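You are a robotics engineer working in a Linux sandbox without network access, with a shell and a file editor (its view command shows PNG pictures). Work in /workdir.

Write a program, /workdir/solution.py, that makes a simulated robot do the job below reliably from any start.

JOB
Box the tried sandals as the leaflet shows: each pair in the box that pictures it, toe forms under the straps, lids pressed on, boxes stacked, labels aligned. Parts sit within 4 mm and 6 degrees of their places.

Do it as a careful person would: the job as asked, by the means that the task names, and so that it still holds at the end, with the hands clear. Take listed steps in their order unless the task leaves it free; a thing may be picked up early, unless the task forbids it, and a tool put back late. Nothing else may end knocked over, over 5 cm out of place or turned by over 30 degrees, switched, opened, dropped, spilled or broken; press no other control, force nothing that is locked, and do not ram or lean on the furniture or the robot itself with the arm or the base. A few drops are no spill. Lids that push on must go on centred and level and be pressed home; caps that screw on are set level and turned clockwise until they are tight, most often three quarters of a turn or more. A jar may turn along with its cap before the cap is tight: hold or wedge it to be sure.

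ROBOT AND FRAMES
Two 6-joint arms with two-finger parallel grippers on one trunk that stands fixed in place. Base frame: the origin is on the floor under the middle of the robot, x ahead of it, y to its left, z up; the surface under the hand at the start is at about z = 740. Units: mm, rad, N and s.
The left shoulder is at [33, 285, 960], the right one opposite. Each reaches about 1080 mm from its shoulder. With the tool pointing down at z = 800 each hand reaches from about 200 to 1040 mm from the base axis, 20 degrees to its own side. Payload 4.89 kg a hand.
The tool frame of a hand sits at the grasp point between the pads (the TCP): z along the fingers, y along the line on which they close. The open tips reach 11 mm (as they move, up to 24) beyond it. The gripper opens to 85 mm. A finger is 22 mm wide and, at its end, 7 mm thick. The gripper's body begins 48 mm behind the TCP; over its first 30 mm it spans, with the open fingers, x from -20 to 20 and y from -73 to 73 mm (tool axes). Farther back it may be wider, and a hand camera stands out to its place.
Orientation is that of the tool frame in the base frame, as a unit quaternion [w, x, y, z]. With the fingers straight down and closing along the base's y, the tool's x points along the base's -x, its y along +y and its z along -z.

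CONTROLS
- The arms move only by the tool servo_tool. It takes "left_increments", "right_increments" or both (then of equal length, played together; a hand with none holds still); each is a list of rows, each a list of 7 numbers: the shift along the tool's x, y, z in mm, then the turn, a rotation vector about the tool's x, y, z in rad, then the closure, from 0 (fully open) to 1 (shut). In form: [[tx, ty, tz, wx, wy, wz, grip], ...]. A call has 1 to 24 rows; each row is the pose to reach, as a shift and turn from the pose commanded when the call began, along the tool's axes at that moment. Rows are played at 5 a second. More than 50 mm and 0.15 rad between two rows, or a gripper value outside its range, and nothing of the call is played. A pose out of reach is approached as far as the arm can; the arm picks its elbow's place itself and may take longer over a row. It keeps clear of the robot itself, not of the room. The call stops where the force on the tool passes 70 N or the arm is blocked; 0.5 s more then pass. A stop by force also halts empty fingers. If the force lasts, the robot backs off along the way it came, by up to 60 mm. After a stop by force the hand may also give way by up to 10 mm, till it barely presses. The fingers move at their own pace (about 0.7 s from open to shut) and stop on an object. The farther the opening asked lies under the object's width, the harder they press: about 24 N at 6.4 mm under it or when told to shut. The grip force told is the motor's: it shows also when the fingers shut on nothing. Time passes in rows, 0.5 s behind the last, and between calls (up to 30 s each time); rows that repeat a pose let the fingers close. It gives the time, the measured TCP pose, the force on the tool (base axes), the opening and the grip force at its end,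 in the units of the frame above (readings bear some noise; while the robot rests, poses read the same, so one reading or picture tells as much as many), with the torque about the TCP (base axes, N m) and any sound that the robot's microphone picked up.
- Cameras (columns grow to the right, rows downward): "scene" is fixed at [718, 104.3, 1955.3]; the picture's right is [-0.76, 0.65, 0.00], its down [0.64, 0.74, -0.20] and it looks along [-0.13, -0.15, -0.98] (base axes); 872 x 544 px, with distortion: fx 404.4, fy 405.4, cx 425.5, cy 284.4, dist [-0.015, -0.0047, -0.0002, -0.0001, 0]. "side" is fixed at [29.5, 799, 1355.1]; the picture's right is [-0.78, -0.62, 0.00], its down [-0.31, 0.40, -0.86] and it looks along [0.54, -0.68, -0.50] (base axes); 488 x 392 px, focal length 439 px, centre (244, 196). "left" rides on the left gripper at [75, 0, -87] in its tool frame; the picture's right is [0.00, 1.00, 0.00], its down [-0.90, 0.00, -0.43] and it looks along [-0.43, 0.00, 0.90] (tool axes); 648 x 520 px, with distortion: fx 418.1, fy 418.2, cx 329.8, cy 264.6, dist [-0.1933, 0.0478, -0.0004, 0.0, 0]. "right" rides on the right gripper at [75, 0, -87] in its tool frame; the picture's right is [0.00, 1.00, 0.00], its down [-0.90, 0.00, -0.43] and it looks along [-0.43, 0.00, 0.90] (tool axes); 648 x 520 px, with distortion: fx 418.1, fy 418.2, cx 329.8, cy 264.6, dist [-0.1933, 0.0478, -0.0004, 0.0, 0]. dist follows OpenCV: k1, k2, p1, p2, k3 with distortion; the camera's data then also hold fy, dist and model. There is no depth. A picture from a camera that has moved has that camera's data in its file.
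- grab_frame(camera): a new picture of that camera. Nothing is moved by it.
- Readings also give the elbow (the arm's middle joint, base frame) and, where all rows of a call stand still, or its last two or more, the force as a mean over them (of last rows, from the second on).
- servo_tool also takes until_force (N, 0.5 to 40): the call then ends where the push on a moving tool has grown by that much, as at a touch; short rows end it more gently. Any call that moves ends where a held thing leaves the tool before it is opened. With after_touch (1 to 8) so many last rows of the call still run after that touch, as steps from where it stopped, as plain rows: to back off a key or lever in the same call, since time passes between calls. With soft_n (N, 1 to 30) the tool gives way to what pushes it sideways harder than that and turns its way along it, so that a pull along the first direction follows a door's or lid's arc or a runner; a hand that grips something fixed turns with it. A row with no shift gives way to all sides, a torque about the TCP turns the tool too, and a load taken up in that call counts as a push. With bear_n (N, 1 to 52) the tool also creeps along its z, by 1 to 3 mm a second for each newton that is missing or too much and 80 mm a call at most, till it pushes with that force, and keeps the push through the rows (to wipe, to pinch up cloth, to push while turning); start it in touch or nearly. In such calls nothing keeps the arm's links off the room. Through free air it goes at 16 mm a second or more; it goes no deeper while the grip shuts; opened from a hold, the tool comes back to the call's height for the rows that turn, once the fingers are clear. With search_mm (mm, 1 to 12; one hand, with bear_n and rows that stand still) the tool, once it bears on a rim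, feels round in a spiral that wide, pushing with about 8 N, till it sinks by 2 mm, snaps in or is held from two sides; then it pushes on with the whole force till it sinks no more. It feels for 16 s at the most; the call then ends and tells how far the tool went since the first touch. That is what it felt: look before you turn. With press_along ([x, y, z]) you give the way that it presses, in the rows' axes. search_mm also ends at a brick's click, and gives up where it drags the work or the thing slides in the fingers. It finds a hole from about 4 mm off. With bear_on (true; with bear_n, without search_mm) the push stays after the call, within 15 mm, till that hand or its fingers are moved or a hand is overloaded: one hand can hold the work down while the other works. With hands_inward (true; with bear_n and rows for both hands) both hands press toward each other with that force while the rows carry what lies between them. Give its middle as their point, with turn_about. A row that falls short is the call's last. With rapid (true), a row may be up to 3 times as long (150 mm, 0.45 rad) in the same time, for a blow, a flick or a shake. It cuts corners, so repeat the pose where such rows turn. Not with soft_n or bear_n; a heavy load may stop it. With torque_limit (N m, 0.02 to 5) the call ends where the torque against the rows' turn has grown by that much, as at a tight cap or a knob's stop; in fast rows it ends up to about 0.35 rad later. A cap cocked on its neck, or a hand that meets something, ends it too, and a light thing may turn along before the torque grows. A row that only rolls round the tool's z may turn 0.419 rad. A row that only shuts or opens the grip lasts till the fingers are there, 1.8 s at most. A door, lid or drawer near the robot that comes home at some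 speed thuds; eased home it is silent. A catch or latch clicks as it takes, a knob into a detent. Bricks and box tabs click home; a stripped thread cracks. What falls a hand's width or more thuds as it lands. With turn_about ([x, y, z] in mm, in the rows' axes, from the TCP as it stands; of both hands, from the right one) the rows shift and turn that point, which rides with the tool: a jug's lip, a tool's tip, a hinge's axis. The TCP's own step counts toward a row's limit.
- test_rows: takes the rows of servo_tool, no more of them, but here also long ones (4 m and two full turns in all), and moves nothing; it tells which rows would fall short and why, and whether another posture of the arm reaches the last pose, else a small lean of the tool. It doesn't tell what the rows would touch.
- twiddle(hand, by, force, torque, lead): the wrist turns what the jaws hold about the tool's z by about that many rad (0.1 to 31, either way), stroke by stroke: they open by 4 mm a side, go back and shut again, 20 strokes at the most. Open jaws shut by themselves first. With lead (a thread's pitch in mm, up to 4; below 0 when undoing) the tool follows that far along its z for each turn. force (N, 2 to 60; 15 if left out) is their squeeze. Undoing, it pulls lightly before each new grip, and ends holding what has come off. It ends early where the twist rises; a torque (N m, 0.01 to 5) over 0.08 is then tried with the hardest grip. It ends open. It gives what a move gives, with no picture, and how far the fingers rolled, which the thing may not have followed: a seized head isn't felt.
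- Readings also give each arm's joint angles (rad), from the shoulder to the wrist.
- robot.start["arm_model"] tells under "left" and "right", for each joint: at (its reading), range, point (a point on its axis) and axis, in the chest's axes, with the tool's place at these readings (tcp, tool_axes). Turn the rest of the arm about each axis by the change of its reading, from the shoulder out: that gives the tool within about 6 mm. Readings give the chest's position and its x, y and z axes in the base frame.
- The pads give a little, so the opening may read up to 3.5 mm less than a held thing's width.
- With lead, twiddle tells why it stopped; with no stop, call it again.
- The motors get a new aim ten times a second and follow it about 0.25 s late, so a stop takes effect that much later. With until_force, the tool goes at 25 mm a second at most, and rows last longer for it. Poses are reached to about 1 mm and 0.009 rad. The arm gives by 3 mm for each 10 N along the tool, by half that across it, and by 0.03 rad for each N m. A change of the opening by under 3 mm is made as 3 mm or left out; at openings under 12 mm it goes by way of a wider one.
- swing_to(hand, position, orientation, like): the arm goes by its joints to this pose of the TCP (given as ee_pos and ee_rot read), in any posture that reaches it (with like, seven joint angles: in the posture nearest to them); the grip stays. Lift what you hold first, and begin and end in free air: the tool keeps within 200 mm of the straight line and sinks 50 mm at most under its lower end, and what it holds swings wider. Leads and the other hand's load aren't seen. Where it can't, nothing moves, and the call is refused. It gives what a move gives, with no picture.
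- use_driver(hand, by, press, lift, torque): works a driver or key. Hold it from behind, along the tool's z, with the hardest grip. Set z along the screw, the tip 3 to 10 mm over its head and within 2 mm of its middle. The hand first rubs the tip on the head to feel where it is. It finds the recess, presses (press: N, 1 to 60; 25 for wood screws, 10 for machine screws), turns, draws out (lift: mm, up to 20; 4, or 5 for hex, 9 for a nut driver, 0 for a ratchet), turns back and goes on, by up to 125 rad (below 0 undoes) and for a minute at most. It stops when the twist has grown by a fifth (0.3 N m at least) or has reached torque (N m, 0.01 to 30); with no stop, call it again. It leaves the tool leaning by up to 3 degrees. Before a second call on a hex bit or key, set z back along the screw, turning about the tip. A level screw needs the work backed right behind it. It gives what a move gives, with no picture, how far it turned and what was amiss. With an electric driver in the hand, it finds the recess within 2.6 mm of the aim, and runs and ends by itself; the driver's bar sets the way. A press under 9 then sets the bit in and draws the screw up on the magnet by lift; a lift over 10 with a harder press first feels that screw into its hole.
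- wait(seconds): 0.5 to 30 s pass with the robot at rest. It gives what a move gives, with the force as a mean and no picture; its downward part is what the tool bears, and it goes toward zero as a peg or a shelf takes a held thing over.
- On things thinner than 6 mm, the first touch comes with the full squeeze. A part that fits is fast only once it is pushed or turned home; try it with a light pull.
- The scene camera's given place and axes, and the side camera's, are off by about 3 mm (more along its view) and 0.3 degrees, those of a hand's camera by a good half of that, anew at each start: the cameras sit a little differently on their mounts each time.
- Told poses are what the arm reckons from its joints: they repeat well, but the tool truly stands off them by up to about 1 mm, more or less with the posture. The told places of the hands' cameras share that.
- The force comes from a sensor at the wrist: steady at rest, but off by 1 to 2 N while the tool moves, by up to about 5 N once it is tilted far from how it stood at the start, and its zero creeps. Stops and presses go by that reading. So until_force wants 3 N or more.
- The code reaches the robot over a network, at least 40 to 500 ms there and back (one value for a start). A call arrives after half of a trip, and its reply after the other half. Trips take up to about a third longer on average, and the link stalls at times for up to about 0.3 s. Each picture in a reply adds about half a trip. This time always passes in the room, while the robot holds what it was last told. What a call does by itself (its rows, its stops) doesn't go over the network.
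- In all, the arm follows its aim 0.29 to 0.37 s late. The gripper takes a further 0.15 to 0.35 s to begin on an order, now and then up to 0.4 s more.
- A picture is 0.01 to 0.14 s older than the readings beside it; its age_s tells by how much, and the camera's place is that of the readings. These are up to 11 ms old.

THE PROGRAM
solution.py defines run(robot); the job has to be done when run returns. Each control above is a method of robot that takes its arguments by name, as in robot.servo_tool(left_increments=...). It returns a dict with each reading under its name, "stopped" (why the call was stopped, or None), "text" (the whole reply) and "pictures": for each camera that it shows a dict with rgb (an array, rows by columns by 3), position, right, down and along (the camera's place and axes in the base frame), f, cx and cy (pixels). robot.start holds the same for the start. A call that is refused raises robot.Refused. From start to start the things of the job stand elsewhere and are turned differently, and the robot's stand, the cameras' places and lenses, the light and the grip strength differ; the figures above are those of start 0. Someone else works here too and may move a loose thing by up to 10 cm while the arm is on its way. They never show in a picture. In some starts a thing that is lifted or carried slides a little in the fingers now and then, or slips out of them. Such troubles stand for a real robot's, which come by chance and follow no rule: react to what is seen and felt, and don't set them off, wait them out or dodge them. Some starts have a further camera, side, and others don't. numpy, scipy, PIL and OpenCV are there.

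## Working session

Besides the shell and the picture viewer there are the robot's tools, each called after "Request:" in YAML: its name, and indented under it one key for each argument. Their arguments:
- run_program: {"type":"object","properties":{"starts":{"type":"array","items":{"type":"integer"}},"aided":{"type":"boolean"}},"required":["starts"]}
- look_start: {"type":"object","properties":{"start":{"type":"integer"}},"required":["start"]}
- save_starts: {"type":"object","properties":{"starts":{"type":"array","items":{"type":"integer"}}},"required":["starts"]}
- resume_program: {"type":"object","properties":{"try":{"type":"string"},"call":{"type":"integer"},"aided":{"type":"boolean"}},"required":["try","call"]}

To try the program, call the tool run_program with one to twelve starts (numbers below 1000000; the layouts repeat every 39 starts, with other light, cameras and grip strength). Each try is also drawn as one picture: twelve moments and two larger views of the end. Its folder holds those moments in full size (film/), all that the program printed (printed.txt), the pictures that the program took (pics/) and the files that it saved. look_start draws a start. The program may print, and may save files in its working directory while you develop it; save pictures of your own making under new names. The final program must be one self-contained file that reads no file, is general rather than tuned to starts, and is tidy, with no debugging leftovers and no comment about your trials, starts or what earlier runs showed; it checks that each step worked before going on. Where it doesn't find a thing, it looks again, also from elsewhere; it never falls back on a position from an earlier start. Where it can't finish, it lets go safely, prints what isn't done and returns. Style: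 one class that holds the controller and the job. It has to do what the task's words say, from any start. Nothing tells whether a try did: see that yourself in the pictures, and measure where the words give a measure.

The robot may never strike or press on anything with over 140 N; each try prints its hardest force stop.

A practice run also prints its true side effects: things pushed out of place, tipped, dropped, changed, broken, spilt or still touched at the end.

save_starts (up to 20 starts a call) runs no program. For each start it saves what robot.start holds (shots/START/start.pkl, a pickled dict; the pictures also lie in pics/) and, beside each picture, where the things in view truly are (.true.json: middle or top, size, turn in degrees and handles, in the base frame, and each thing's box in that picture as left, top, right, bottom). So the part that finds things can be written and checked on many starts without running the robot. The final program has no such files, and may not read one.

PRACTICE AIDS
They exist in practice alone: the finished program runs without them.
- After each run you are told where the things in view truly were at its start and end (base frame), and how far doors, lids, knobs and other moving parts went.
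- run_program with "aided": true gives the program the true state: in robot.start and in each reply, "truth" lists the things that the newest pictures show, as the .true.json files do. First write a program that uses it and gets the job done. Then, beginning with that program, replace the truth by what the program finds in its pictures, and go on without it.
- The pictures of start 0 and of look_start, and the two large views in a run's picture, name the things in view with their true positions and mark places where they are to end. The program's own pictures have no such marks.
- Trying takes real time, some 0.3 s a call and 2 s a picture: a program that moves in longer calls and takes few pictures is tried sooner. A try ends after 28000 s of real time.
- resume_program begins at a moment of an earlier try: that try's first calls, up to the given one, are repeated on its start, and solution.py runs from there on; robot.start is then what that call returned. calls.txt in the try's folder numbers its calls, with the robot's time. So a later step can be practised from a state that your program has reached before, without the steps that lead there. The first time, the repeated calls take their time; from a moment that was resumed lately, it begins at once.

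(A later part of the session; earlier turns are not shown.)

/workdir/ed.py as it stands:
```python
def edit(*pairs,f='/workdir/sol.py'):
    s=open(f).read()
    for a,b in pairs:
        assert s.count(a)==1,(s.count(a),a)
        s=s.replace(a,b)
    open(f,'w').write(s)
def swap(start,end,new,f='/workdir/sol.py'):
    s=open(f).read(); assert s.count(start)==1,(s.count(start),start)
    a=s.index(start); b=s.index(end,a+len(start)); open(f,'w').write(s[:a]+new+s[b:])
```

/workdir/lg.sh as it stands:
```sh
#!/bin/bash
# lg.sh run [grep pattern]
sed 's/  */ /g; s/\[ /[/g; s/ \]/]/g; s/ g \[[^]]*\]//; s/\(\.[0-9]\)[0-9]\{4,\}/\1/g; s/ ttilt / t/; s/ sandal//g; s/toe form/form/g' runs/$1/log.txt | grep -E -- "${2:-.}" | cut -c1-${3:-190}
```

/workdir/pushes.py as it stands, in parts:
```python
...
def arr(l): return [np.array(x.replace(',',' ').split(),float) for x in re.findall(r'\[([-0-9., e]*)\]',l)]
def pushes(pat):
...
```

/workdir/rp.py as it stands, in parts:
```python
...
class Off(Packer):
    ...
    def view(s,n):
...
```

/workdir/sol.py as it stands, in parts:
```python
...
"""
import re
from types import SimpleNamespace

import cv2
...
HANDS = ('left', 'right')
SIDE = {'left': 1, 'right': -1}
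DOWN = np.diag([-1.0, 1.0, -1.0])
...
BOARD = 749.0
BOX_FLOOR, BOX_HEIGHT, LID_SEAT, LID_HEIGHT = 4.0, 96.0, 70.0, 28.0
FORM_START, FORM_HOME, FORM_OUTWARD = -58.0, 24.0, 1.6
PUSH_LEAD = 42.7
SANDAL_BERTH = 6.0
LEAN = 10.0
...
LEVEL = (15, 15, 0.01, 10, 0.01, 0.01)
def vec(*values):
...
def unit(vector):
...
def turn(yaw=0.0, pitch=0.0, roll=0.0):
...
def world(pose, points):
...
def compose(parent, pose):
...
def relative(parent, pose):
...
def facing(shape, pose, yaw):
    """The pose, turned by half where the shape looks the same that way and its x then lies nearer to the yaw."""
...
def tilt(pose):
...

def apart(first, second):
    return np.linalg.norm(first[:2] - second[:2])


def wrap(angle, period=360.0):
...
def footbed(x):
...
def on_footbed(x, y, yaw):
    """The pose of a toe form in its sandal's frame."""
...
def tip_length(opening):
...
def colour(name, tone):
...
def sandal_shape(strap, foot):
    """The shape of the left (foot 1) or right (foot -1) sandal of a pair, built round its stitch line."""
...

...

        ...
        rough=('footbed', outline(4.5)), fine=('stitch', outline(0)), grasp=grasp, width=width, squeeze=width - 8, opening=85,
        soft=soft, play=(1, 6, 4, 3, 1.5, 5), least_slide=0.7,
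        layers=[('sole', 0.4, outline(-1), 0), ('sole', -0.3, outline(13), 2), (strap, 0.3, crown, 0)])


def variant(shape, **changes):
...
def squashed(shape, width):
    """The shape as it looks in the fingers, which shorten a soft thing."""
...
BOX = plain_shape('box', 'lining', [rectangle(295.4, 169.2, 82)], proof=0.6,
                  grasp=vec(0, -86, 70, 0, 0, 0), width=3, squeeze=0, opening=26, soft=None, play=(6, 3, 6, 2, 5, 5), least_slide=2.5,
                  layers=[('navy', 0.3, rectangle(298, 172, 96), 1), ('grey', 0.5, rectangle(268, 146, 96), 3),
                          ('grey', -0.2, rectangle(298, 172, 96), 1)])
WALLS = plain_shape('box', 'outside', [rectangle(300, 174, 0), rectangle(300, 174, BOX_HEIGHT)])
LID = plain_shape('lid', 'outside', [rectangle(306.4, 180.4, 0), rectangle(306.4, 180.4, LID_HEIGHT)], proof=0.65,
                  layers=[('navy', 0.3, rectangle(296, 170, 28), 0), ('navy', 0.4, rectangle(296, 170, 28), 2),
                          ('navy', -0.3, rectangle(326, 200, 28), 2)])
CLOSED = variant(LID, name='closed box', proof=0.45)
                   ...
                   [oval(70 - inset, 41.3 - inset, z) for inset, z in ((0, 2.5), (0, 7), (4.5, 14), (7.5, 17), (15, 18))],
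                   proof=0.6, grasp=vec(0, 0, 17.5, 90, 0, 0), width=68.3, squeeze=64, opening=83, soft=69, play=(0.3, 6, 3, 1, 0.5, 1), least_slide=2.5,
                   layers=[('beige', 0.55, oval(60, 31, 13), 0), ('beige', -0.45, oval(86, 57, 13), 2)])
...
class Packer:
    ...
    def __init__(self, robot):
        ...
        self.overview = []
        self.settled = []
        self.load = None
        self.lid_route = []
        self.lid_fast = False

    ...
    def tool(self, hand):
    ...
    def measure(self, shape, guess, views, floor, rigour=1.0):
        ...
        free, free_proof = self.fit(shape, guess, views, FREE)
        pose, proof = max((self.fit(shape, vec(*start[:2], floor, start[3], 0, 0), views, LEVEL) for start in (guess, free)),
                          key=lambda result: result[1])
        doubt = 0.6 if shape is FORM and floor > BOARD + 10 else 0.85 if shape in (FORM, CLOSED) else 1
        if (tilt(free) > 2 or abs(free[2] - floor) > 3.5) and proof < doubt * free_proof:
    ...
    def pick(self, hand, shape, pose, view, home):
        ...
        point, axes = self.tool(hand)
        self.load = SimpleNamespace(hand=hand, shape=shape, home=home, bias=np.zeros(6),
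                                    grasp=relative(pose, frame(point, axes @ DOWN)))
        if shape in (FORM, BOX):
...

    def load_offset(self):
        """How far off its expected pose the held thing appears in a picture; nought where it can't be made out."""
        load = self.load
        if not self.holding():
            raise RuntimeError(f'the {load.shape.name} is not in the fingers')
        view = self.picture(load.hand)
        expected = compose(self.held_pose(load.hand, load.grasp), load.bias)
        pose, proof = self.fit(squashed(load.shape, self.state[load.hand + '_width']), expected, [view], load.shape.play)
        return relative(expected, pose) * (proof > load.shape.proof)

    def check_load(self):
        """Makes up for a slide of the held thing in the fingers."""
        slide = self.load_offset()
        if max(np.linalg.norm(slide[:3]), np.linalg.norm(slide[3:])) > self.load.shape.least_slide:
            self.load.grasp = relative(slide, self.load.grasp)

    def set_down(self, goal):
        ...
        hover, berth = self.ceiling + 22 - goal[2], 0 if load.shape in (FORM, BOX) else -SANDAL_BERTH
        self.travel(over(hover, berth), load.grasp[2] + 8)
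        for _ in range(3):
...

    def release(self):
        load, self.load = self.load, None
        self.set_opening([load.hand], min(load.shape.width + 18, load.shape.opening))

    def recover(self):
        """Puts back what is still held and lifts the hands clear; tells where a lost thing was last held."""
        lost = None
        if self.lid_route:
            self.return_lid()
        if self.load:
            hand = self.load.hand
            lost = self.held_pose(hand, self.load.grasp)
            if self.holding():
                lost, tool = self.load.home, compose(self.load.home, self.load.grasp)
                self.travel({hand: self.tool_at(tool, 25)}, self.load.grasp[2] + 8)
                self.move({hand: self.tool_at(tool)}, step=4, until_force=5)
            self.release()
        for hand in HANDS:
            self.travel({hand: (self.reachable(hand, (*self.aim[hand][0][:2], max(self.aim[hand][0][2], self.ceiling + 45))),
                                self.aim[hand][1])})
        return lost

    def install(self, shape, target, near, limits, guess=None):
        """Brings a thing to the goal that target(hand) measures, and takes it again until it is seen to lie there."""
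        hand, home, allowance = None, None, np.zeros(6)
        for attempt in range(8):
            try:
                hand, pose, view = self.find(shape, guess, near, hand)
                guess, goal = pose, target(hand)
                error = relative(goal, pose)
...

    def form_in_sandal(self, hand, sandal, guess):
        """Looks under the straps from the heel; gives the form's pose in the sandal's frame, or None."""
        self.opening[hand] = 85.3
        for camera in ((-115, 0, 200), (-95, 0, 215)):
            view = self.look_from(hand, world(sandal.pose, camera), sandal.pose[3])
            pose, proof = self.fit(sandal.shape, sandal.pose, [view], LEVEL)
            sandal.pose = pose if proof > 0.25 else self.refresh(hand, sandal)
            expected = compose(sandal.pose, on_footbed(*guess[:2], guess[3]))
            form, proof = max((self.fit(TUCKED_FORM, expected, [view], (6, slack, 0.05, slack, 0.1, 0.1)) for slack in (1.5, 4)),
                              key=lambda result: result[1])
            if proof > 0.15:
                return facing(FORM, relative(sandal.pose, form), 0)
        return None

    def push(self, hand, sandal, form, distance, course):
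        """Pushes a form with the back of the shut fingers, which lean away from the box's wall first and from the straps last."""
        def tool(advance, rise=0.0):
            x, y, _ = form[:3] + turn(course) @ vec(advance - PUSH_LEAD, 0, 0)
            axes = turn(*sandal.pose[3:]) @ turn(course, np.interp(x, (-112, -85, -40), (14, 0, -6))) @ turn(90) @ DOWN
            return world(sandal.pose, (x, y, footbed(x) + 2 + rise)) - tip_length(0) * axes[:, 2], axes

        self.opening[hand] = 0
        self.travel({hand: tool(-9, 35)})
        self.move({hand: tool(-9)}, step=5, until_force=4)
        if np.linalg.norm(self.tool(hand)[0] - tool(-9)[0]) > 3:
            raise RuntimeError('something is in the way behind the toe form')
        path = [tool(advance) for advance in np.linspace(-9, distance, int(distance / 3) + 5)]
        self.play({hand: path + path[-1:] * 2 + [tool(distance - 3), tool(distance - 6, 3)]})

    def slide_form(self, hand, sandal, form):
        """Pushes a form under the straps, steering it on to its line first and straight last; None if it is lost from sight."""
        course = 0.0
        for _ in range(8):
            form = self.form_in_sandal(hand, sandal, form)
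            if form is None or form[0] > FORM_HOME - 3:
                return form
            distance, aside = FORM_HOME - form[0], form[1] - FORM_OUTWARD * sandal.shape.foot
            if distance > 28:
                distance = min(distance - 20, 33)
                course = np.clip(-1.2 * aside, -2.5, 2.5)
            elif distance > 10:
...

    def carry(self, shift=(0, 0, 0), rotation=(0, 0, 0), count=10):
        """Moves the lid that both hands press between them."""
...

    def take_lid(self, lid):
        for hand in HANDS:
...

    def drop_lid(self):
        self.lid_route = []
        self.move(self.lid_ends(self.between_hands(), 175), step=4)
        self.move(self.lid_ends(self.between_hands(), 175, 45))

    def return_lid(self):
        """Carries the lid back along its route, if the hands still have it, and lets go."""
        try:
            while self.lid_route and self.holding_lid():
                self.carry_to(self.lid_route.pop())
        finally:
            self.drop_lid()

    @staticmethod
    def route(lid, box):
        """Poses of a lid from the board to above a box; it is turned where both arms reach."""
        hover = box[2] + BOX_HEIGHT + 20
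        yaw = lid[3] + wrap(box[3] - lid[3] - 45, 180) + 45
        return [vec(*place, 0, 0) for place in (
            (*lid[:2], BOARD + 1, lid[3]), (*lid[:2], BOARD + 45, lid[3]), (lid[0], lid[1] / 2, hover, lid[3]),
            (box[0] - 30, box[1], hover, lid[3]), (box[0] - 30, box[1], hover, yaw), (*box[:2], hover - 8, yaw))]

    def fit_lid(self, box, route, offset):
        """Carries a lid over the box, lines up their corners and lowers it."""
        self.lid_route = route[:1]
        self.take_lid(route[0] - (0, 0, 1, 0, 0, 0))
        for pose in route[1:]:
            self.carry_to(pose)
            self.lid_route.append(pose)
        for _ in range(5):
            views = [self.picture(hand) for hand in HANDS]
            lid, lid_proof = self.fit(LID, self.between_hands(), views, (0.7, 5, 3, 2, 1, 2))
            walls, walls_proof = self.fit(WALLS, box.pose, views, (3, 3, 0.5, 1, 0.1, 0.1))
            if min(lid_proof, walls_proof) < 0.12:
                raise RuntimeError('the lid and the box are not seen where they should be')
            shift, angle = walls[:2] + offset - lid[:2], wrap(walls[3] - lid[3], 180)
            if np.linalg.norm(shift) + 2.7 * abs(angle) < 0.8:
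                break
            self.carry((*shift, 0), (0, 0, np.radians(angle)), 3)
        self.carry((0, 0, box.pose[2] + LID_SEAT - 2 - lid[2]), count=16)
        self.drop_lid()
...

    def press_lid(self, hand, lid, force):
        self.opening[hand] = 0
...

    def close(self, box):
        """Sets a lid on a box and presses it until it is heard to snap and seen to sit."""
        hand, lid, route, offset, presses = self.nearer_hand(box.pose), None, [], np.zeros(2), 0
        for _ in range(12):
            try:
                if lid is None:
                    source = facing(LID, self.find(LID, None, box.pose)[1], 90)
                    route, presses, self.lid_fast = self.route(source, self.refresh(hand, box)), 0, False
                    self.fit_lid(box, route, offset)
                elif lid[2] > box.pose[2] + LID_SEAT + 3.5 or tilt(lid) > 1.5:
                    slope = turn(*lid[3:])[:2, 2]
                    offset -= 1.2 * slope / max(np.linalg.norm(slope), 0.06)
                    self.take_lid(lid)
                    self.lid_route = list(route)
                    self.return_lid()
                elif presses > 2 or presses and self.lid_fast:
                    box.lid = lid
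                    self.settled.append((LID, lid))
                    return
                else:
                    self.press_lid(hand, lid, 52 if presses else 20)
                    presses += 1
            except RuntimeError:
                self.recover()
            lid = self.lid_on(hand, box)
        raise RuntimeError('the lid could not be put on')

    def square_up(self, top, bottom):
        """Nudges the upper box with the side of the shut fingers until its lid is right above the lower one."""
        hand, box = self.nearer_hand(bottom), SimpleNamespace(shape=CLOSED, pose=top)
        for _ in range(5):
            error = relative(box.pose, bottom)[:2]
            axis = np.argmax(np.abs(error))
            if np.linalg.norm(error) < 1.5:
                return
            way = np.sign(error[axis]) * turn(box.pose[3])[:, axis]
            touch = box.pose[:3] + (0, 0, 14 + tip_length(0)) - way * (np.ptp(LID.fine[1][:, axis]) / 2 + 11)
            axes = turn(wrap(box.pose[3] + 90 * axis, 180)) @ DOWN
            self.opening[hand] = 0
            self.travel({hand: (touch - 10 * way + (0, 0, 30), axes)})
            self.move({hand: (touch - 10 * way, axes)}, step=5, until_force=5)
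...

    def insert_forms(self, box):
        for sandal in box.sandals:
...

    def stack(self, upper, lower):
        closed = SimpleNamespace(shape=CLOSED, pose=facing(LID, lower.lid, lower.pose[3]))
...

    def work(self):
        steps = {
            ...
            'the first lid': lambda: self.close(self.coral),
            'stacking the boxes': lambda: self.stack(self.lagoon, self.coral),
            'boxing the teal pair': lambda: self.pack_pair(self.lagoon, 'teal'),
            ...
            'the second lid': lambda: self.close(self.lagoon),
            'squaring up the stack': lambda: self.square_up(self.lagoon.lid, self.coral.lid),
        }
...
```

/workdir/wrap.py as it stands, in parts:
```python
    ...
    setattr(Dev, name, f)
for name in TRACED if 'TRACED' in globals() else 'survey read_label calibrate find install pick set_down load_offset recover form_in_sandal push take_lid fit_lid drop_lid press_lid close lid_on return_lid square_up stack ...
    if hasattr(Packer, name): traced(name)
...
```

View /workdir/tmp/m.png

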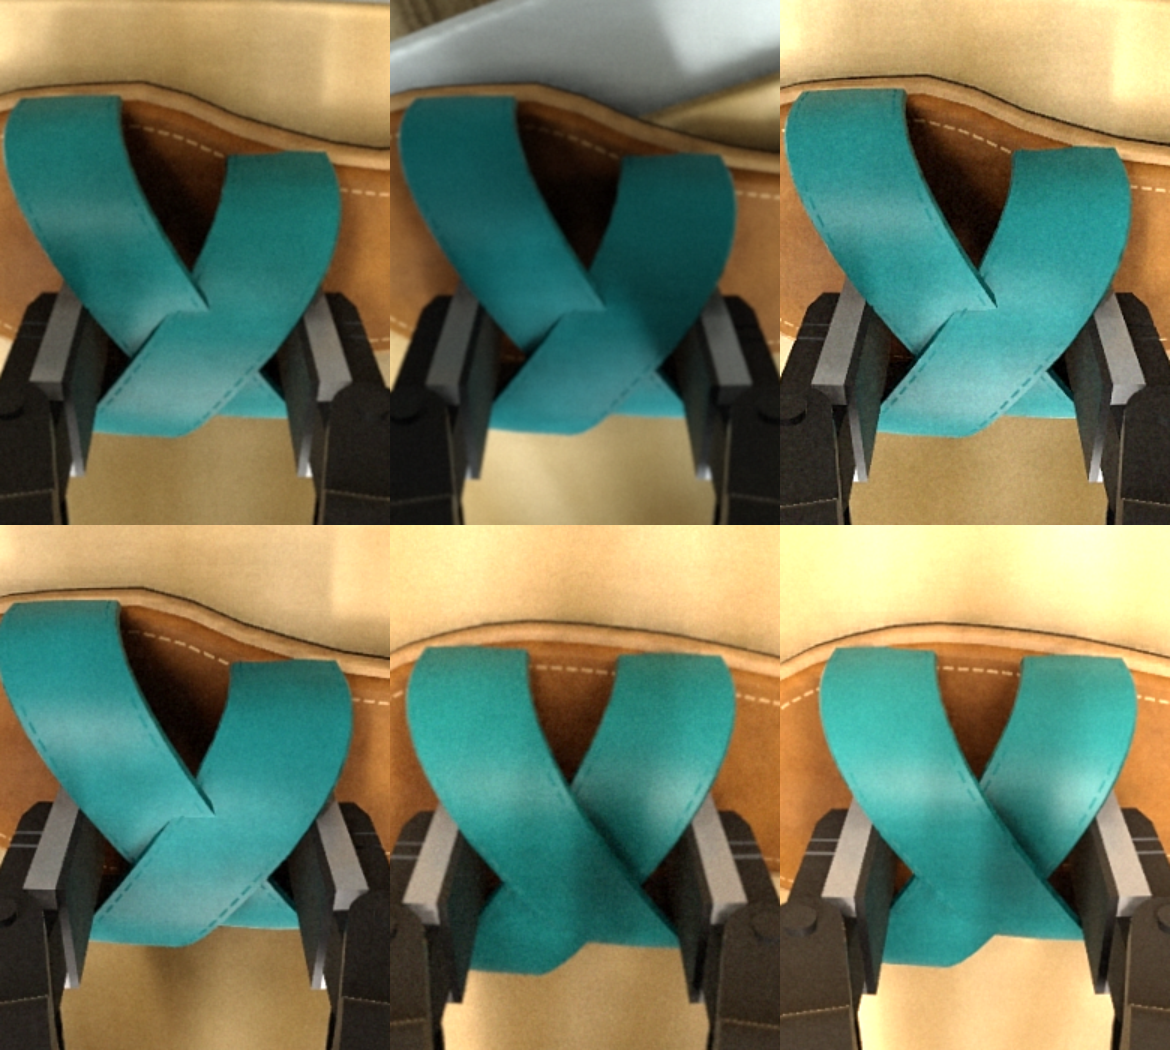

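```bash
cd /workdir && for f in runs/0[23]*/log.txt; do grep -B8 'stop.*left the tool' $f | grep -E 'pick c|stop.*left the tool' | sed "s|^ *|${f:5:12} |; s/  */ /g; s/: the held thing left the tool; the commanded pose is now the measured one//" | cut -c1-150; done; for f in runs/0[23]*/log.txt; do grep '< load_offset' $f | python -c "
import sys,numpy as np
for l in sys.stdin:
    a=np.array(l.split('[')[1].split(']')[0].split(),float)
    if np.abs(a).max()>4: print('$f'[5:17],a)
"; done
```

```text
025_start33/ !stop 15 stopped in row 3 (left hand) ('l', [578.5, 419.2, 766.1], [-0.1, -0.3, 0.1], 73.7)
025_start7/l !stop 15 stopped in row 3 (left hand) ('l', [733.9, 383.3, 766.3], [-0.2, 0.3, -0.3], 71.1)
030_start33/ !stop 146 stopped in row 4 (left hand) ('l', [792.2, 131.8, 873.8], [0.1, 0.0, -0.6], 64.7)
030_start33/ EXC in set_down c146 v44: stopped in row 4 (left hand)
032_start33/ !stop 51 stopped in row 5 (left hand) ('l', [744.1, 230.8, 891.4], [-0.2, 0.3, 0.0], 64.4)
032_start33/ EXC in set_down c51 v21: stopped in row 5 (left hand)
032_start33/ !stop 63 stopped in row 5 (left hand) ('l', [732.0, 236.9, 889.6], [-0.5, 0.0, -0.4], 64.4)
032_start33/ EXC in set_down c63 v24: stopped in row 5 (left hand)
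034_start33/ !stop 163 stopped in row 11 (left hand) ('l', [727.6, 325.5, 891.1], [-0.3, 0.1, -0.2], 64.4)
034_start33/ EXC in set_down c163 v57: stopped in row 11 (left hand)
034_start7/l !stop 101 stopped in row 8 (left hand) ('l', [675.2, 331.0, 889.9], [-0.2, 0.2, 0.2], 63.6)
034_start7/l EXC in set_down c101 v39: stopped in row 8 (left hand)
037_start17/ !stop 413 stopped in row 4 (left hand) ('r', [686.2, 135.0, 995.3], [7.3, -1.2, -3.6], 68.0)
037_start17/ EXC in lid_on c413 v122: stopped in row 4 (left hand)
037_start22/ !stop 285 stopped in row 6 (right hand) ('r', [419.6, -182.9, 945.7], [0.8, 0.1, -0.5], 29.9)
037_start22/ EXC in set_down c285 v93: stopped in row 6 (right hand)
037_start38/ !stop 259 stopped in row 17 (left hand) ('l', [533.0, 424.3, 822.1], [-0.9, -0.2, 0.0], 29.9)
037_start38/ EXC in recover c259 v83: stopped in row 17 (left hand)
030_start33/ [ 0.1 -2.3 -5.2  0.  -0.   0.2]
034_start7/l [ 1.1 -5.6  8.5  1.2  0.6 -4.7]
034_start7/l [ 1.6 -4.7  9.2 -0.8 -0.2 -5.3]
034_start7/l [-2.6  1.1 -4.8  0.9  3.   0.3]
034_start7/l [-0.1 -4.7  8.8 -1.   0.5 -4.9]
034_start7/l [-0.5 -4.3  8.3 -0.9  0.7 -4.7]
036_start38/ [-2.1 -0.4  4.7 -0.2  3.8 -0.8]
036_start38/ [-0.2  4.8  1.6 -1.1  1.5  4.9]
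036_start4/l [ 0.  -3.   4.2 -0.4  0.1  0.3]
037_start1/l [-0.1  0.8 -1.4 -2.3 -0.7  7.6]
037_start1/l [-0.1 -0.3  0.5  1.6  0.7 -5.7]
037_start17/ [-1.4  2.4  2.4 -0.5  3.   4.7]
037_start22/ [-0.1 -0.1 -6.4  0.3 -0.   0.5]
037_start25/ [-0.3 -0.2  0.1 -1.9 -0.7  7.4]
037_start25/ [-0.1  0.3  0.5  1.2  1.  -6.1]
037_start4/l [ 0.  -3.3  4.9 -0.6  0.2  0.3]
037_start4/l [ 0.1  4.2  2.7  0.5  0.  -0.3]
```

```bash
cd /workdir && tail -8 runs/037_start25/calls.txt; cat > exp3.py <<'E'

def run(robot):
    d = Dev(robot); d.ceiling += 98
    print(d.tool('left'), d.tool('right')[0], d.state['left_joint angles'])
    try: d.square_up(vec(389.3, 1.1, 916.7, -178.9, -0.1, -0.1), vec(389.6, 3.2, 819, -180, 0, 0))
    except RuntimeError as e: print(e, d.state['text'][:900])
E
cat sol.py wrap.py exp3.py > solution.py
```

```text
434 1120.1 s servo_tool
435 1123.5 s servo_tool
436 1123.7 s grab_frame
437 1128.3 s servo_tool
438 1129.3 s servo_tool
439 1131.5 s servo_tool
440 1133.5 s servo_tool
441 1138.0 s servo_tool
```

Request:
resume_program:
  try: "runs/037_start25"
  call: 436
  aided: true

```text
start 25: the program ran to its end; ended at 1129 s after 3 calls; force stops 0; side effects: none; picture: runs/041_start25/film.png
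truly, at the start (base frame, mm): coral slide sandal middle [363.0, -489.0, 775.0], turned -3.0 degrees; toe form middle [587.0, 326.0, 758.0], turned 170.0 degrees; coral slide sandal middle [387.0, 171.0, 775.0], turned 177.0 degrees; toe form middle [552.0, -529.0, 758.0], turned 113.0 degrees; lagoon sandal box middle [390.0, -213.0, 797.0], turned -90.0 degrees; teal cross-strap sandal middle [350.0, 311.0, 774.0], turned 166.0 degrees; toe form middle [765.0, 308.0, 756.0], turned 68.0 degrees; teal cross-strap sandal middle [387.0, -380.0, 774.0], turned 3.0 degrees; toe form middle [738.0, -526.0, 758.0], turned 21.0 degrees; navy box lid middle [662.0, 67.0, 763.0], turned -180.0 degrees; navy box lid middle [662.0, -277.0, 763.0], turned -180.0 degrees; number one cube middle [530.0, -634.0, 754.0], turned -88.0 degrees; coral sandal box middle [390.0, 3.0, 797.0], turned -90.0 degrees; number nine cube middle [592.0, -634.0, 754.0], turned -89.0 degrees; boxing leaflet middle [878.0, -91.0, 873.0], turned -90.0 degrees; number three cube middle [654.0, -634.0, 754.0], turned -92.0 degrees
truly, at the end (base frame, mm): coral slide sandal middle [389.0, 46.0, 779.0], turned 1.0 degrees; toe form middle [412.0, 49.0, 774.0], turned 180.0 degrees; coral slide sandal middle [390.0, -41.0, 779.0], turned 179.0 degrees; toe form middle [412.0, 48.0, 872.0], turned 180.0 degrees; lagoon sandal box middle [391.0, 2.0, 895.0], turned -89.0 degrees; teal cross-strap sandal middle [389.0, 47.0, 876.0], turned 1.0 degrees; toe form middle [368.0, -39.0, 774.0], turned -5.0 degrees; teal cross-strap sandal middle [391.0, -41.0, 876.0], turned -179.0 degrees; toe form middle [368.0, -42.0, 872.0], turned -1.0 degrees; navy box lid middle [390.0, 3.0, 833.0], turned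 -90.0 degrees; navy box lid middle [391.0, 2.0, 931.0], turned -89.0 degrees; coral sandal box middle [390.0, 3.0, 797.0], turned -90.0 degrees; returns board middle [490.0, -105.0, 744.0], turned -90.0 degrees
(array([ 329.2,  560.5, 1079. ]), array([[-1., -0.,  0.],
       [-0.,  1., -0.],
       [-0., -0., -1.]])) [ 388.    14.9 1133. ] [-0.941, -0.543, 0.0, 2.121, 1.578, 1.569, -0.939]
   EXC in square_up c2 v0: a move was refused: row 1 steps farther than a row can; nothing moved
a move was refused: row 1 steps farther than a row can; nothing moved time: 1128.8
left_ee_pos: [371.0, 110.0, 1017.3]
left_ee_rot: [0.001, 0.496, 0.868, -0.001]
left_force: [0.2, -0.1, -0.3]
left_torque: [0.0, 0.02, 0.0]
left_width: 0.0
left_gripper_force: 28.4
left_joint angles: [0.473, -0.129, 0.0, 2.016, 1.888, 1.569, -0.565]
left_elbow: [8.2, 439.1, 1381.1]
left hand out of reach, approached as far as the arm can: row 1 (row 1: the arm would meet the other arm; short by 5.0 mm and 0.017 rad)
right_ee_pos: [388.0, 15.0, 1133.0]
right_ee_rot: [-0.001, 0.708, -0.706, 0.0]
right_force: [0.2, 0.4, -0.6]
right_torque: [-0.03, 0.05, -0.01]
right_width: 0.0
right_gripper_force: 26.5
right_joint angles: [0.675, 0.084, 0.0, 1.508, 1.595, 1.571, -0.899]
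right_elbow: [84.1, -392.0, 1383.0]
left joints allow a turn about the tool's z of: [2.443, -3.491]
chest position: [-0.0, 0.1, 960.0]
chest axes: [[1.0, 0.0, 0.0], [0.0, 1.0, 0.0], [0.0, 0.0, 1.0]]
```

```bash
cd /workdir && cat > tmp/a.py <<'E'
from pushes import *
for run in sorted(glob.glob('runs/03[2-7]*')):
    for l in open(run+'/log.txt'):
        if '!short' in l:
            a=arr(l)
            if np.linalg.norm(a[0]-a[1])>6: print(run[5:],' '.join(l.split()))
for run in sorted(glob.glob('runs/037*')):
    L=open(run+'/log.txt').read().splitlines()
    for i,l in enumerate(L):
        if '> lid_on' in l and 'fit lid' in L[i+1]:
            a=arr(L[i+1]); o=Off(run); v=o.view(int(a[0][0])); qs=[float(re.search(r' q (\S+)',k).group(1)) for k in L[i+1:i+7]]
            print(run[5:],v.n,'navy %.2f'%np.nanmean(colour('navy',o.patch(v,a[1],130,70,28))),qs[0],max(qs[1:]),a[3])
E
python - < tmp/a.py
```

```text
037_start17 !short 412 right [679.1 180.7 990. ] [692.1 180. 991.1] [44.6 5.9 -4. ]
037_start17 !short 414 left [386. 197.2 990. ] [367.8 197.2 984.6] [-4.9 1.6 -1.2]
037_start22 !short 340 right [287.2 250. 927.1] [288. 251.1 960.8] [ 0.8 0.3 -0.3]
037_start25 !short 437 left [ 391.4 -110.1 985. ] [ 370.5 110.7 1018.3] [ 0.4 -0.2 -0.1]
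037_start1 68 navy 1.00 0.67 0.67 [-0.  -0.1 -1. ]
037_start1 69 navy 1.00 0.67 0.68 [ 0.4 -0.2 -1.1]
037_start1 125 navy 1.00 0.75 0.76 [ 0.5 -0.4 -1.5]
037_start1 126 navy 1.00 0.75 0.75 [ 0.5  0.1 -1.8]
037_start17 66 navy 1.00 0.63 0.64 [-0.2 -0.   0.1]
037_start17 67 navy 1.00 0.67 0.67 [-0.2 -0.2  0.2]
037_start17 120 navy 0.84 0.41 0.49 [ 13.1   4.  -35.8]
037_start22 69 navy 1.00 0.67 0.68 [-0.   1.4 -0.1]
037_start22 145 navy 1.00 0.76 0.76 [ 0.5  1.  -0.4]
037_start22 146 navy 1.00 0.75 0.75 [ 0.3  0.5 -0.4]
037_start25 68 navy 1.00 0.68 0.68 [ 0.2  0.5 -0.2]
037_start25 69 navy 1.00 0.71 0.72 [-0.4  1.2 -0. ]
037_start25 135 navy 1.00 0.76 0.76 [-1.6 -0.5 -0.2]
037_start25 136 navy 1.00 0.75 0.75 [-1.6 -0.9 -0.3]
037_start38 68 navy 0.99 0.63 0.63 [ 0.7 -0.5 -0.8]
037_start38 69 navy 0.99 0.63 0.63 [-0.1 -0.8 -1. ]
037_start4 73 navy 0.99 0.63 0.64 [-1.1 -0.5 -1.2]
037_start4 74 navy 0.99 0.67 0.67 [-1.2 -0.3 -1.1]
037_start4 151 navy 0.99 0.88 0.88 [-0.7  0.5 -1.7]
```

```bash
cd /workdir && ./lg.sh 037_start22 . 200 | grep -A14 -B3 'short 340' | grep -v 'fit '; sed -n 336,348p runs/037_start22/calls.txt;  ./lg.sh 037_start4 . 200 | grep -A14  'push c415' | grep -v 'fit '; sed -n 415,423p runs/037_start4/calls.txt
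```

```text
 < form_in_sandal [-56.6 2.6 15.2 0.8 1.3 0.]
 > push c339 t852 (right, teal left, [-56.6 2.6 15.2 0.8 1.3 0.], 33, -1.1)
 !short 340 right [287.2 250. 927.1] [288. 251.1 960.8] [0.8 0.3 -0.3]
 > form_in_sandal c342 t865 (right, teal left, [-23.6 1.9 15.2 0.8 1.3 0.])
 < form_in_sandal [-24.9 0.4 14.3 -4.5 2.8 -0.3]
 > push c344 t870 (right, teal left, [-24.9 0.4 14.3 -4.5 2.8 -0.3], 28.8, 1.4)
 > form_in_sandal c347 t883 (right, teal left, [4. 1.1 14.3 -4.5 2.8 -0.3])
 < form_in_sandal [3.7 1.8 13.1 -4.4 2.3 0.]
 > push c349 t888 (right, teal left, [3.7 1.8 13.1 -4.4 2.3 0.], 20.3, 3.3)
 > form_in_sandal c352 t901 (right, teal left, [24. 2.9 13.1 -4.4 2.3 0.])
336 846.8 s servo_tool
337 847.0 s grab_frame
338 851.6 s servo_tool
339 851.8 s grab_frame
340 856.7 s servo_tool
341 860.5 s servo_tool
342 865.4 s servo_tool
343 870.1 s servo_tool
344 870.4 s grab_frame
345 876.3 s servo_tool
346 879.0 s servo_tool
347 883.4 s servo_tool
348 888.2 s servo_tool
 > push c415 t995 (right, teal right, [-55. -3.9 15.2 -1.1 1.3 0.], 33, 2.5)
 > form_in_sandal c419 t1013 (right, teal right, [-22. -2.4 15.2 -1.1 1.3 0.])
 < form_in_sandal [-22.8 -1.7 14.2 -1.1 2.8 0.]
 > push c422 t1023 (right, teal right, [-22.8 -1.7 14.2 -1.1 2.8 0.], 26.8, 0.1)
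 > form_in_sandal c426 t1040 (right, teal right, [4. -1.7 14.2 -1.1 2.8 0.])
 < form_in_sandal [2.5 -1.1 13.2 -0.8 2.3 0.]
 > push c429 t1050 (right, teal right, [2.5 -1.1 13.2 -0.8 2.3 0.], 21.4, 0.5)
 > form_in_sandal c433 t1068 (right, teal right, [24. -0.9 13.2 -0.8 2.3 0.])
415 994.7 s grab_frame
416 1001.0 s servo_tool
417 1005.9 s servo_tool
418 1008.4 s servo_tool
419 1013.1 s servo_tool
420 1018.2 s servo_tool
421 1023.1 s servo_tool
422 1023.2 s grab_frame
423 1029.1 s servo_tool
```

```bash
cd /workdir
cat > tmp/e.py <<'E'
from ed import *
edit(
("FORM_START, FORM_HOME, FORM_OUTWARD = -58.0, 24.0, 1.6\nPUSH_LEAD = 42.7\n","FORM_START, FORM_HOME, FORM_OUTWARD = -58.0, 23.5, 1.6\nFORM_REAR, PUSH_LEAD = 35.0, 42.7\n"),
("least_slide=0.7,\n","least_slide=0.7, swings=(0, -7, -14, -21, -28, 7), sag=35,\n"),
("play=(6, 3, 6, 2, 5, 5), least_slide=2.5,","play=(6, 3, 6, 2, 5, 5), least_slide=2.5, swings=(0,), sag=20,"),
("play=(0.3, 6, 3, 1, 0.5, 1), least_slide=2.5,","play=(0.3, 6, 3, 1, 0.5, 1), least_slide=2.5, swings=(0,), sag=0,"),
("""        self.load = SimpleNamespace(hand=hand, shape=shape, home=home, bias=np.zeros(6),
""","""        self.load = SimpleNamespace(hand=hand, shape=shape, home=home, bias=np.zeros(6), hanging=grasp[2] + 8 + shape.sag,
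"""),
("self.travel(over(hover, berth), load.grasp[2] + 8)","self.travel(over(hover, berth), load.hanging)"),
)
swap("    def load_offset(self):","    def check_load(self):",'''    def load_offset(self):
        """How far off its expected pose the held thing appears in a picture; nought for a form or box that can't be made out."""
        load = self.load
        if not self.holding():
            raise RuntimeError(f'the {load.shape.name} is not in the fingers')
        view = self.picture(load.hand)
        shape = squashed(load.shape, self.state[load.hand + '_width'])
        expected = compose(self.held_pose(load.hand, load.grasp), load.bias)
        pivot = shape.grasp * (1, 1, 1, 0, 0, 0)
        starts = (compose(compose(expected, pivot + (0, 0, 0, 0, pitch, 0)), -pivot) for pitch in shape.swings)
        pose, proof = best_of(self.fit(shape, start, [view], shape.play) for start in starts)
        if proof < 0.3 and load.shape not in (FORM, BOX):
            raise RuntimeError(f'the {shape.name} is not seen in the fingers')
        return relative(expected, pose) * (proof > shape.proof)

''')
swap("    def release(self):","    def install(self",'''    def release(self):
        load, self.load = self.load, None
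        self.set_opening([load.hand], min(load.shape.width + 18, load.shape.opening))
        point, axes = self.aim[load.hand]
        self.move({load.hand: (point - 30 * axes[:, 2], axes)}, step=10)

    def put_back(self):
        """Returns what is still held to where it came from; tells where the thing was last held."""
        load, hand = self.load, self.load.hand
        tool = compose(load.home, load.grasp)
        if self.holding():
            try:
                self.travel({hand: self.tool_at(tool, 25 + load.shape.sag)}, load.hanging)
                self.move({hand: self.tool_at(tool)}, step=4, until_force=5)
            except RuntimeError:
                if self.holding() and self.tool(hand)[0][2] > tool[2] + 30:
                    raise
        last = self.held_pose(hand, load.grasp)
        self.release()
        return last

    def recover(self):
        """Empties the hands and lifts them clear; tells where a thing that they had was last held."""
        last = self.return_lid() if self.lid_route else self.put_back() if self.load else None
        goals = {hand: ((*point[:2], max(point[2], self.ceiling + 45)), axes) for hand, (point, axes) in self.aim.items()}
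        self.move({hand: (self.reachable(hand, *goal), goal[1]) for hand, goal in goals.items()})
        return last

''')
edit(("""def apart(first, second):""","""def best_of(fits):
    return max(fits, key=lambda fit: fit[1])


def apart(first, second):"""),
("""        pose, proof = max((self.fit(shape, vec(*start[:2], floor, start[3], 0, 0), views, LEVEL) for start in (guess, free)),
                          key=lambda result: result[1])
""","""        pose, proof = best_of(self.fit(shape, vec(*start[:2], floor, start[3], 0, 0), views, LEVEL) for start in (guess, free))
"""))
swap("    def form_in_sandal(self","    # Lids",'''    def form_in_sandal(self, hand, sandal, guess):
        """Looks under the straps from the heel; gives the form's pose in the sandal's frame, or None."""
        self.opening[hand] = 85.3
        for camera in ((-115, 0, 200), (-95, 0, 215)):
            view = self.look_from(hand, world(sandal.pose, camera), sandal.pose[3])
            pose, proof = self.fit(sandal.shape, sandal.pose, [view], LEVEL)
            sandal.pose = pose if proof > 0.25 else self.refresh(hand, sandal)
            expected = compose(sandal.pose, on_footbed(*guess[:2], guess[3]))
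            form, proof = best_of(self.fit(TUCKED_FORM, expected, [view], (6, slack, 0.05, slack, 0.1, 0.1)) for slack in (1.5, 4))
            if proof > 0.15:
                return facing(FORM, relative(sandal.pose, form), 0)
        return None

    def push(self, hand, sandal, start, end, face):
        """Pushes along a footbed with the back of the shut fingers, which lean away from the box's wall first and the straps last."""
        def tool(advance, rise=0.0):
            x, y = start + unit(end - start) * advance - (PUSH_LEAD - FORM_REAR, 0)
            axes = turn(*sandal.pose[3:]) @ turn(face, np.interp(x, (-112, -85, -40), (14, 0, -6))) @ turn(90) @ DOWN
            return world(sandal.pose, (x, y, footbed(x) + 2 + rise)) - tip_length(0) * axes[:, 2], axes

        self.opening[hand] = 0
        self.travel({hand: tool(-9, 35)})
        self.move({hand: tool(-9)}, step=5, until_force=4)
        if np.linalg.norm(self.tool(hand)[0] - tool(-9)[0]) > 3:
            raise RuntimeError('something is in the way behind the toe form')
        distance = apart(start, end)
        path = [tool(advance) for advance in np.linspace(-9, distance, int(distance / 3) + 5)]
        self.play({hand: path + path[-1:] * 2 + [tool(distance - 3), tool(distance - 6, 3)]})

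    def slide_form(self, hand, sandal, form):
        """Pushes a form under the straps in stages; None if it is lost from sight.

        The course of a push steers the form's rear end, and the yaw of the fingers' face turns the form.
        """
        face, lag, pushed = 2.5, 0.0, False
        for _ in range(8):
            expected, form = form, self.form_in_sandal(hand, sandal, form)
            if form is None or form[0] > sandal.form_place[0] - 1.5:
                return form
            if pushed:
                lag = np.clip(lag + 0.8 * (expected[0] - form[0]), -3, 4)
                face = np.clip(face - 0.8 * form[3], -8, 9)
            rear = world(form, (-FORM_REAR, 0, 0))[:2]
            distance = sandal.form_place[0] - form[0]
            distance = min(distance - 20, 33) if distance > 28 else distance
            aside = np.clip(sandal.form_place[1] - rear[1], -distance / 12, distance / 12)
            try:
                self.push(hand, sandal, rear, rear + (max(distance + lag, 1), aside), face)
                form, pushed = vec(form[0] + distance, rear[1] + aside, 0, 0, 0, 0), True
            except RuntimeError:
                self.recover()
                pushed = False
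        raise RuntimeError('the toe form does not go under the straps')

    def insert_form(self, sandal):
        start = on_footbed(FORM_START, sandal.form_place[1], 0) * (1, 1, 1, 1, 0, 1)
        for _ in range(3):
            near = compose(sandal.pose, start)
            _, pose = self.install(FORM, lambda hand: compose(self.refresh(hand, sandal), start), near, (7, 2.4, 4))
            form = self.slide_form(self.nearer_hand(sandal.pose), sandal, facing(FORM, relative(sandal.pose, pose), 0))
            if form is not None:
                self.settled.append((FORM, compose(sandal.pose, form)))
                if apart(form, sandal.form_place) > 4:
                    print(f'The toe form in the {sandal.shape.name} is over 4 mm off its place.')
                return
        raise RuntimeError('the toe form is not seen on the footbed')

''')
swap("    def carry(self, shift","    def take_lid(self",'''    def carry(self, shift=(0, 0, 0), rotation=(0, 0, 0), count=22):
        """Moves the lid that both hands press between them; easing in and out keeps the pressure steady."""
        middle = (self.tool('left')[0] - self.tool('right')[0]) / 2
        shares = [*(1 - np.cos(np.linspace(0, np.pi, count + 1)[1:])) / 2, 1, 1]
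        self.servo({hand: [self.row(hand, vec(*shift) * share, vec(*rotation) * share) for share in shares] for hand in HANDS},
                   hands_inward=True, bear_n=18, turn_about=[float(value) for value in self.aim['right'][1].T @ middle])
        if not self.holding_lid():
            raise RuntimeError('the lid is not between the hands')

    def carry_to(self, goal):
        start = self.between_hands()
        stages = int(np.ceil(max(np.linalg.norm(goal[:3] - start[:3]) / 130, abs(wrap(goal[3] - start[3])) / 15.5, 0.1)))
        for left in range(stages, 0, -1):
            now = self.between_hands()
            rotation = Rotation.from_matrix(turn(*goal[3:]) @ turn(*now[3:]).T).as_rotvec()
            self.carry((goal[:3] - now[:3]) / left, rotation / left)

''')
swap("    def drop_lid(self):","    def press_lid(self",'''    def drop_lid(self):
        self.lid_route, lid = [], self.between_hands()
        self.move(self.lid_ends(lid, 175), step=4)
        self.move(self.lid_ends(lid, 175, 45))
        return lid

    def return_lid(self):
        """Carries the lid back along its route, if the hands still have it, and lets go; tells where that was."""
        with suppress(RuntimeError):
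            while self.lid_route and self.holding_lid():
                self.carry_to(self.lid_route.pop())
        return self.drop_lid()

    @staticmethod
    def route(lid, box):
        """Poses of a lid from where it lies to above a box; it is turned where both arms reach."""
        hover = box[2] + BOX_HEIGHT + 20
        yaw = lid[3] + wrap(box[3] - lid[3] - 45, 180) + 45
        climb = [(*lid[:2], lid[2] + 45, lid[3]), (lid[0], lid[1] / 2, hover, lid[3])] if lid[2] < box[2] + 60 else []
        places = [(*lid[:2], lid[2] + 1, lid[3]), *(climb or [(*lid[:2], hover, lid[3])]),
                  (box[0] - 30, box[1], hover, lid[3]), (box[0] - 30, box[1], hover, yaw), (*box[:2], hover - 8, yaw)]
        return [vec(*place, 0, 0) for place in places]

    def fit_lid(self, box, route, offset):
        """Carries a lid over the box, lines up their corners and lowers it."""
        self.lid_route = route[:1]
        self.take_lid(route[0] - (0, 0, 1, 0, 0, 0))
        for pose in route[1:]:
            self.carry_to(pose)
            self.lid_route.append(pose)
        for _ in range(5):
            views = [self.picture(hand) for hand in HANDS]
            lid, lid_proof = self.fit(LID, self.between_hands(), views, (0.7, 5, 3, 2, 1, 2))
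            walls, walls_proof = self.fit(WALLS, box.pose, views, (3, 3, 0.5, 1, 0.1, 0.1))
            if min(lid_proof, walls_proof) < 0.12:
                raise RuntimeError('the lid and the box are not seen where they should be')
            shift, angle = walls[:2] + offset - lid[:2], wrap(walls[3] - lid[3], 180)
            if np.linalg.norm(shift) + 2.7 * abs(angle) < 0.8:
                break
            self.carry((*shift, 0), (0, 0, np.radians(angle)), 4)
        self.carry((0, 0, box.pose[2] + LID_SEAT - 2 - lid[2]))
        self.drop_lid()

    def lid_on(self, hand, box):
        """The pose of the lid that was set on a box, be it seated or caught on the rim; None if there is none."""
        seat = facing(LID, box.pose + (0, 0, LID_SEAT, 0, 0, 0), 180)
        view = self.look_at(hand, world(seat, (0, 0, LID_HEIGHT)), 275, box.pose[3] - 90 * SIDE[hand])
        if not np.nanmean(colour('navy', self.patch(view, seat, 130, 70, LID_HEIGHT))) > 0.92:
            return None
        seated, seated_proof = self.fit(LID, seat, [view], (4, 4, 1.5, 2, 0.3, 0.3))
        perches = (26, 0, 0), (13, 5, 0), (13, -5, 0), (13, 0, 8), (13, 0, -8)
        caught, caught_proof = best_of(self.fit(LID, compose(seat, vec(0, 0, rise, 0, pitch, roll)), [view], (2, 2, 5, 2, 3, 3))
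                                       for rise, pitch, roll in perches)
        lid = seated if seated_proof > 0.85 * caught_proof else caught
        return lid if lid[2] > seat[2] - 5 and caught_proof + seated_proof > 0.4 else None

''')
swap("    def close(self, box):","    def insert_forms(self",'''    def close(self, box):
        """Sets a lid on a box and presses it until it is heard to snap and seen to sit."""
        hand, guess, route, offset, presses = self.nearer_hand(box.pose), None, [], np.zeros(2), 0
        for _ in range(12):
            try:
                lid = self.lid_on(hand, box) if route else None
                if lid is None:
                    source = facing(LID, self.find(LID, guess, box.pose)[1], 90)
                    if apart(source, box.pose) > 150:
                        self.refresh(hand, box)
                    route, guess, presses, self.lid_fast = self.route(source, box.pose), None, 0, False
                    self.fit_lid(box, route, offset)
                elif lid[2] > box.pose[2] + LID_SEAT + 3.5 or tilt(lid) > 1.5:
                    slope = turn(*lid[3:])[:2, 2]
                    offset -= 1.2 * slope / max(np.linalg.norm(slope), 0.06)
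                    self.take_lid(lid)
                    self.lid_route = list(route)
                    self.return_lid()
                    guess = route[0] - (0, 0, 1, 0, 0, 0)
                elif presses > 2 or presses and self.lid_fast:
                    self.settled.append((LID, lid))
                    return
                else:
                    self.press_lid(hand, lid, 52 if presses else 20)
                    presses += 1
            except RuntimeError:
                last = self.recover()
                if last is not None:
                    guess = vec(*last[:2], box.pose[2] + BOX_HEIGHT if apart(last, box.pose) < 100 else BOARD, last[3], 0, 0)
        raise RuntimeError('the lid could not be put on')

    # The stack

    def square_up(self, hand, box, place, tolerance):
        """Nudges the upper box, open or closed, with the side of the shut fingers until it stands over a place."""
        size = np.ptp(box.shape.fine[1], axis=0)
        stations = vec((0, 0, 0), (110, 0, 0), (-110, 0, 0))
        for _ in range(10):
            errors = (world(relative(box.pose, facing(BOX, place, box.pose[3])), stations) - stations)[(0, 1, 2), (0, 1, 1)]
            worst = np.argmax(np.abs(errors))
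            if abs(errors[worst]) < tolerance:
                return
            axis = min(worst, 1)
            way = np.sign(errors[worst]) * turn(box.pose[3])[:, axis]
            touch = world(box.pose, stations[worst]) - way * (size[axis] / 2 + (13.3 if box.shape is BOX else 11))
            touch[2] = self.ceiling - 14 + tip_length(0)
            axes = turn(wrap(box.pose[3] + 90 * axis, 180)) @ DOWN
            self.opening[hand] = 0
            self.travel({hand: (touch - 10 * way + (0, 0, 30), axes)})
            self.move({hand: (touch - 10 * way, axes)}, step=5, until_force=5)
            distance = min(abs(errors[worst]), 35)
            self.move({hand: (touch + (distance + 0.3) * way, axes)}, step=2)
            self.move({hand: (touch - 10 * way, axes)}, step=5)
            box.pose[:3] += way * distance * (0.5 if axis else 1)
            self.refresh(hand, box)
        raise RuntimeError('the boxes could not be squared up')

    def stack(self):
        hand = self.nearer_hand(self.coral.pose)
        self.lower_lid = SimpleNamespace(shape=CLOSED, pose=self.coral.pose + (0, 0, LID_SEAT, 0, 0, 0))
        self.base = {other: self.refresh(other, self.lower_lid) * (1, 1, 0, 1, 0, 0) + (0, 0, BOARD + LID_SEAT + LID_HEIGHT, 0, 0, 0)
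                     for other in HANDS}
        self.ceiling += LID_SEAT + LID_HEIGHT
        _, self.lagoon.pose = self.install(BOX, self.base.get, self.base[hand], (1.4, 1.4, 0.8), self.lagoon.pose)

    def finish_stack(self):
        hand = self.nearer_hand(self.coral.pose)
        top = SimpleNamespace(shape=CLOSED, pose=self.lagoon.pose + (0, 0, LID_SEAT, 0, 0, 0))
        self.refresh(hand, top)
        self.square_up(hand, top, self.base[hand], 1.8)

    # The job

    def pack_pair(self, box, strap):
        def target(hand):
            self.refresh(hand, box)
            if box is self.lagoon:
                self.square_up(hand, box, self.base[hand], 3.5)
            return compose(box.pose, place)

        box.sandals = []
        for foot in (1, -1):
            shape, place = sandal_shape(strap, foot), vec(0.5 * foot, 43 * foot, BOX_FLOOR, 90 - 90 * foot, 0, 0)
            _, pose = self.install(shape, target, compose(box.pose, place), (1.8, 1.8, 2.2))
            own = vec(FORM_HOME, FORM_OUTWARD * foot, 0, 0, 0, 0)
            by_box = relative(pose, compose(compose(box.pose, place), own))
            box.sandals.append(SimpleNamespace(shape=variant(shape, proof=0.3), pose=pose, form_place=(own + by_box)[:2] / 2))

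''')
swap("    def stack(self, upper, lower):","    def work(self):","")
edit(("lambda: self.stack(self.lagoon, self.coral),","self.stack,"),("lambda: self.square_up(self.lagoon.lid, self.coral.lid),","self.finish_stack,"),
("import re\n","import re\nfrom contextlib import suppress\n"),
("""        self.lower_lid = SimpleNamespace(shape=CLOSED, pose=self.coral.pose + (0, 0, LID_SEAT, 0, 0, 0))
        self.base = {other: self.refresh(other, self.lower_lid) * (1, 1, 0, 1, 0, 0) + (0, 0, BOARD + LID_SEAT + LID_HEIGHT, 0, 0, 0)
                     for other in HANDS}
        self.ceiling += LID_SEAT + LID_HEIGHT
        _, self.lagoon.pose = self.install(BOX, self.base.get, self.base[hand], (1.4, 1.4, 0.8), self.lagoon.pose)
""","""        lid = SimpleNamespace(shape=CLOSED, pose=self.coral.pose + (0, 0, LID_SEAT, 0, 0, 0))
        for hand in HANDS:
            x, y, _, yaw, _, _ = self.refresh(hand, lid)
            self.base[hand] = vec(x, y, BOARD + LID_SEAT + LID_HEIGHT, yaw, 0, 0)
        self.ceiling += LID_SEAT + LID_HEIGHT
        _, self.lagoon.pose = self.install(BOX, self.base.get, self.base['left'], (1.4, 1.4, 0.8), self.lagoon.pose)
"""),
("""    def stack(self):
        hand = self.nearer_hand(self.coral.pose)
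""","""    def stack(self):
"""),
("        self.settled = []\n","        self.settled = []\n        self.base = {}\n"),
)
E
python - < tmp/e.py; sed -i "s/square_up stack insert_form/square_up stack insert_form put_back/" wrap.py; cat sol.py wrap.py > solution.py && python -c "import solution" && rm -f log.txt; sed -n '/    def install/,/could not be put in its/p' sol.py
```

```text
    def install(self, shape, target, near, limits, guess=None):
        """Brings a thing to the goal that target(hand) measures, and takes it again until it is seen to lie there."""
        hand, home, allowance = None, None, np.zeros(6)
        for attempt in range(8):
            try:
                hand, pose, view = self.find(shape, guess, near, hand)
                guess, goal = pose, target(hand)
                error = relative(goal, pose)
                error[3] = wrap(error[3], 180 if shape is FORM else 360)
                miss = np.linalg.norm(error[[0, 1, 3]] / limits)
                if miss < 1 + attempt / 7 and abs(error[2]) < 3 and tilt(error) < 5:
                    return hand, pose
                allowance -= error * (0.5, 0.5, 0, 0.5, 0, 0) * (miss < 2.5)
                if home is None or apart(pose, goal) > 150:
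                    home = pose
                self.pick(hand, shape, pose, view, home)
                self.set_down(compose(goal, allowance))
                guess = goal
            except RuntimeError:
                lost = self.recover()
                if lost is not None:
                    guess = vec(*lost[:2], near[2] if apart(lost, near) < 90 else BOARD, lost[3], 0, 0)
        raise RuntimeError(f'the {shape.name} could not be put in its place')
```

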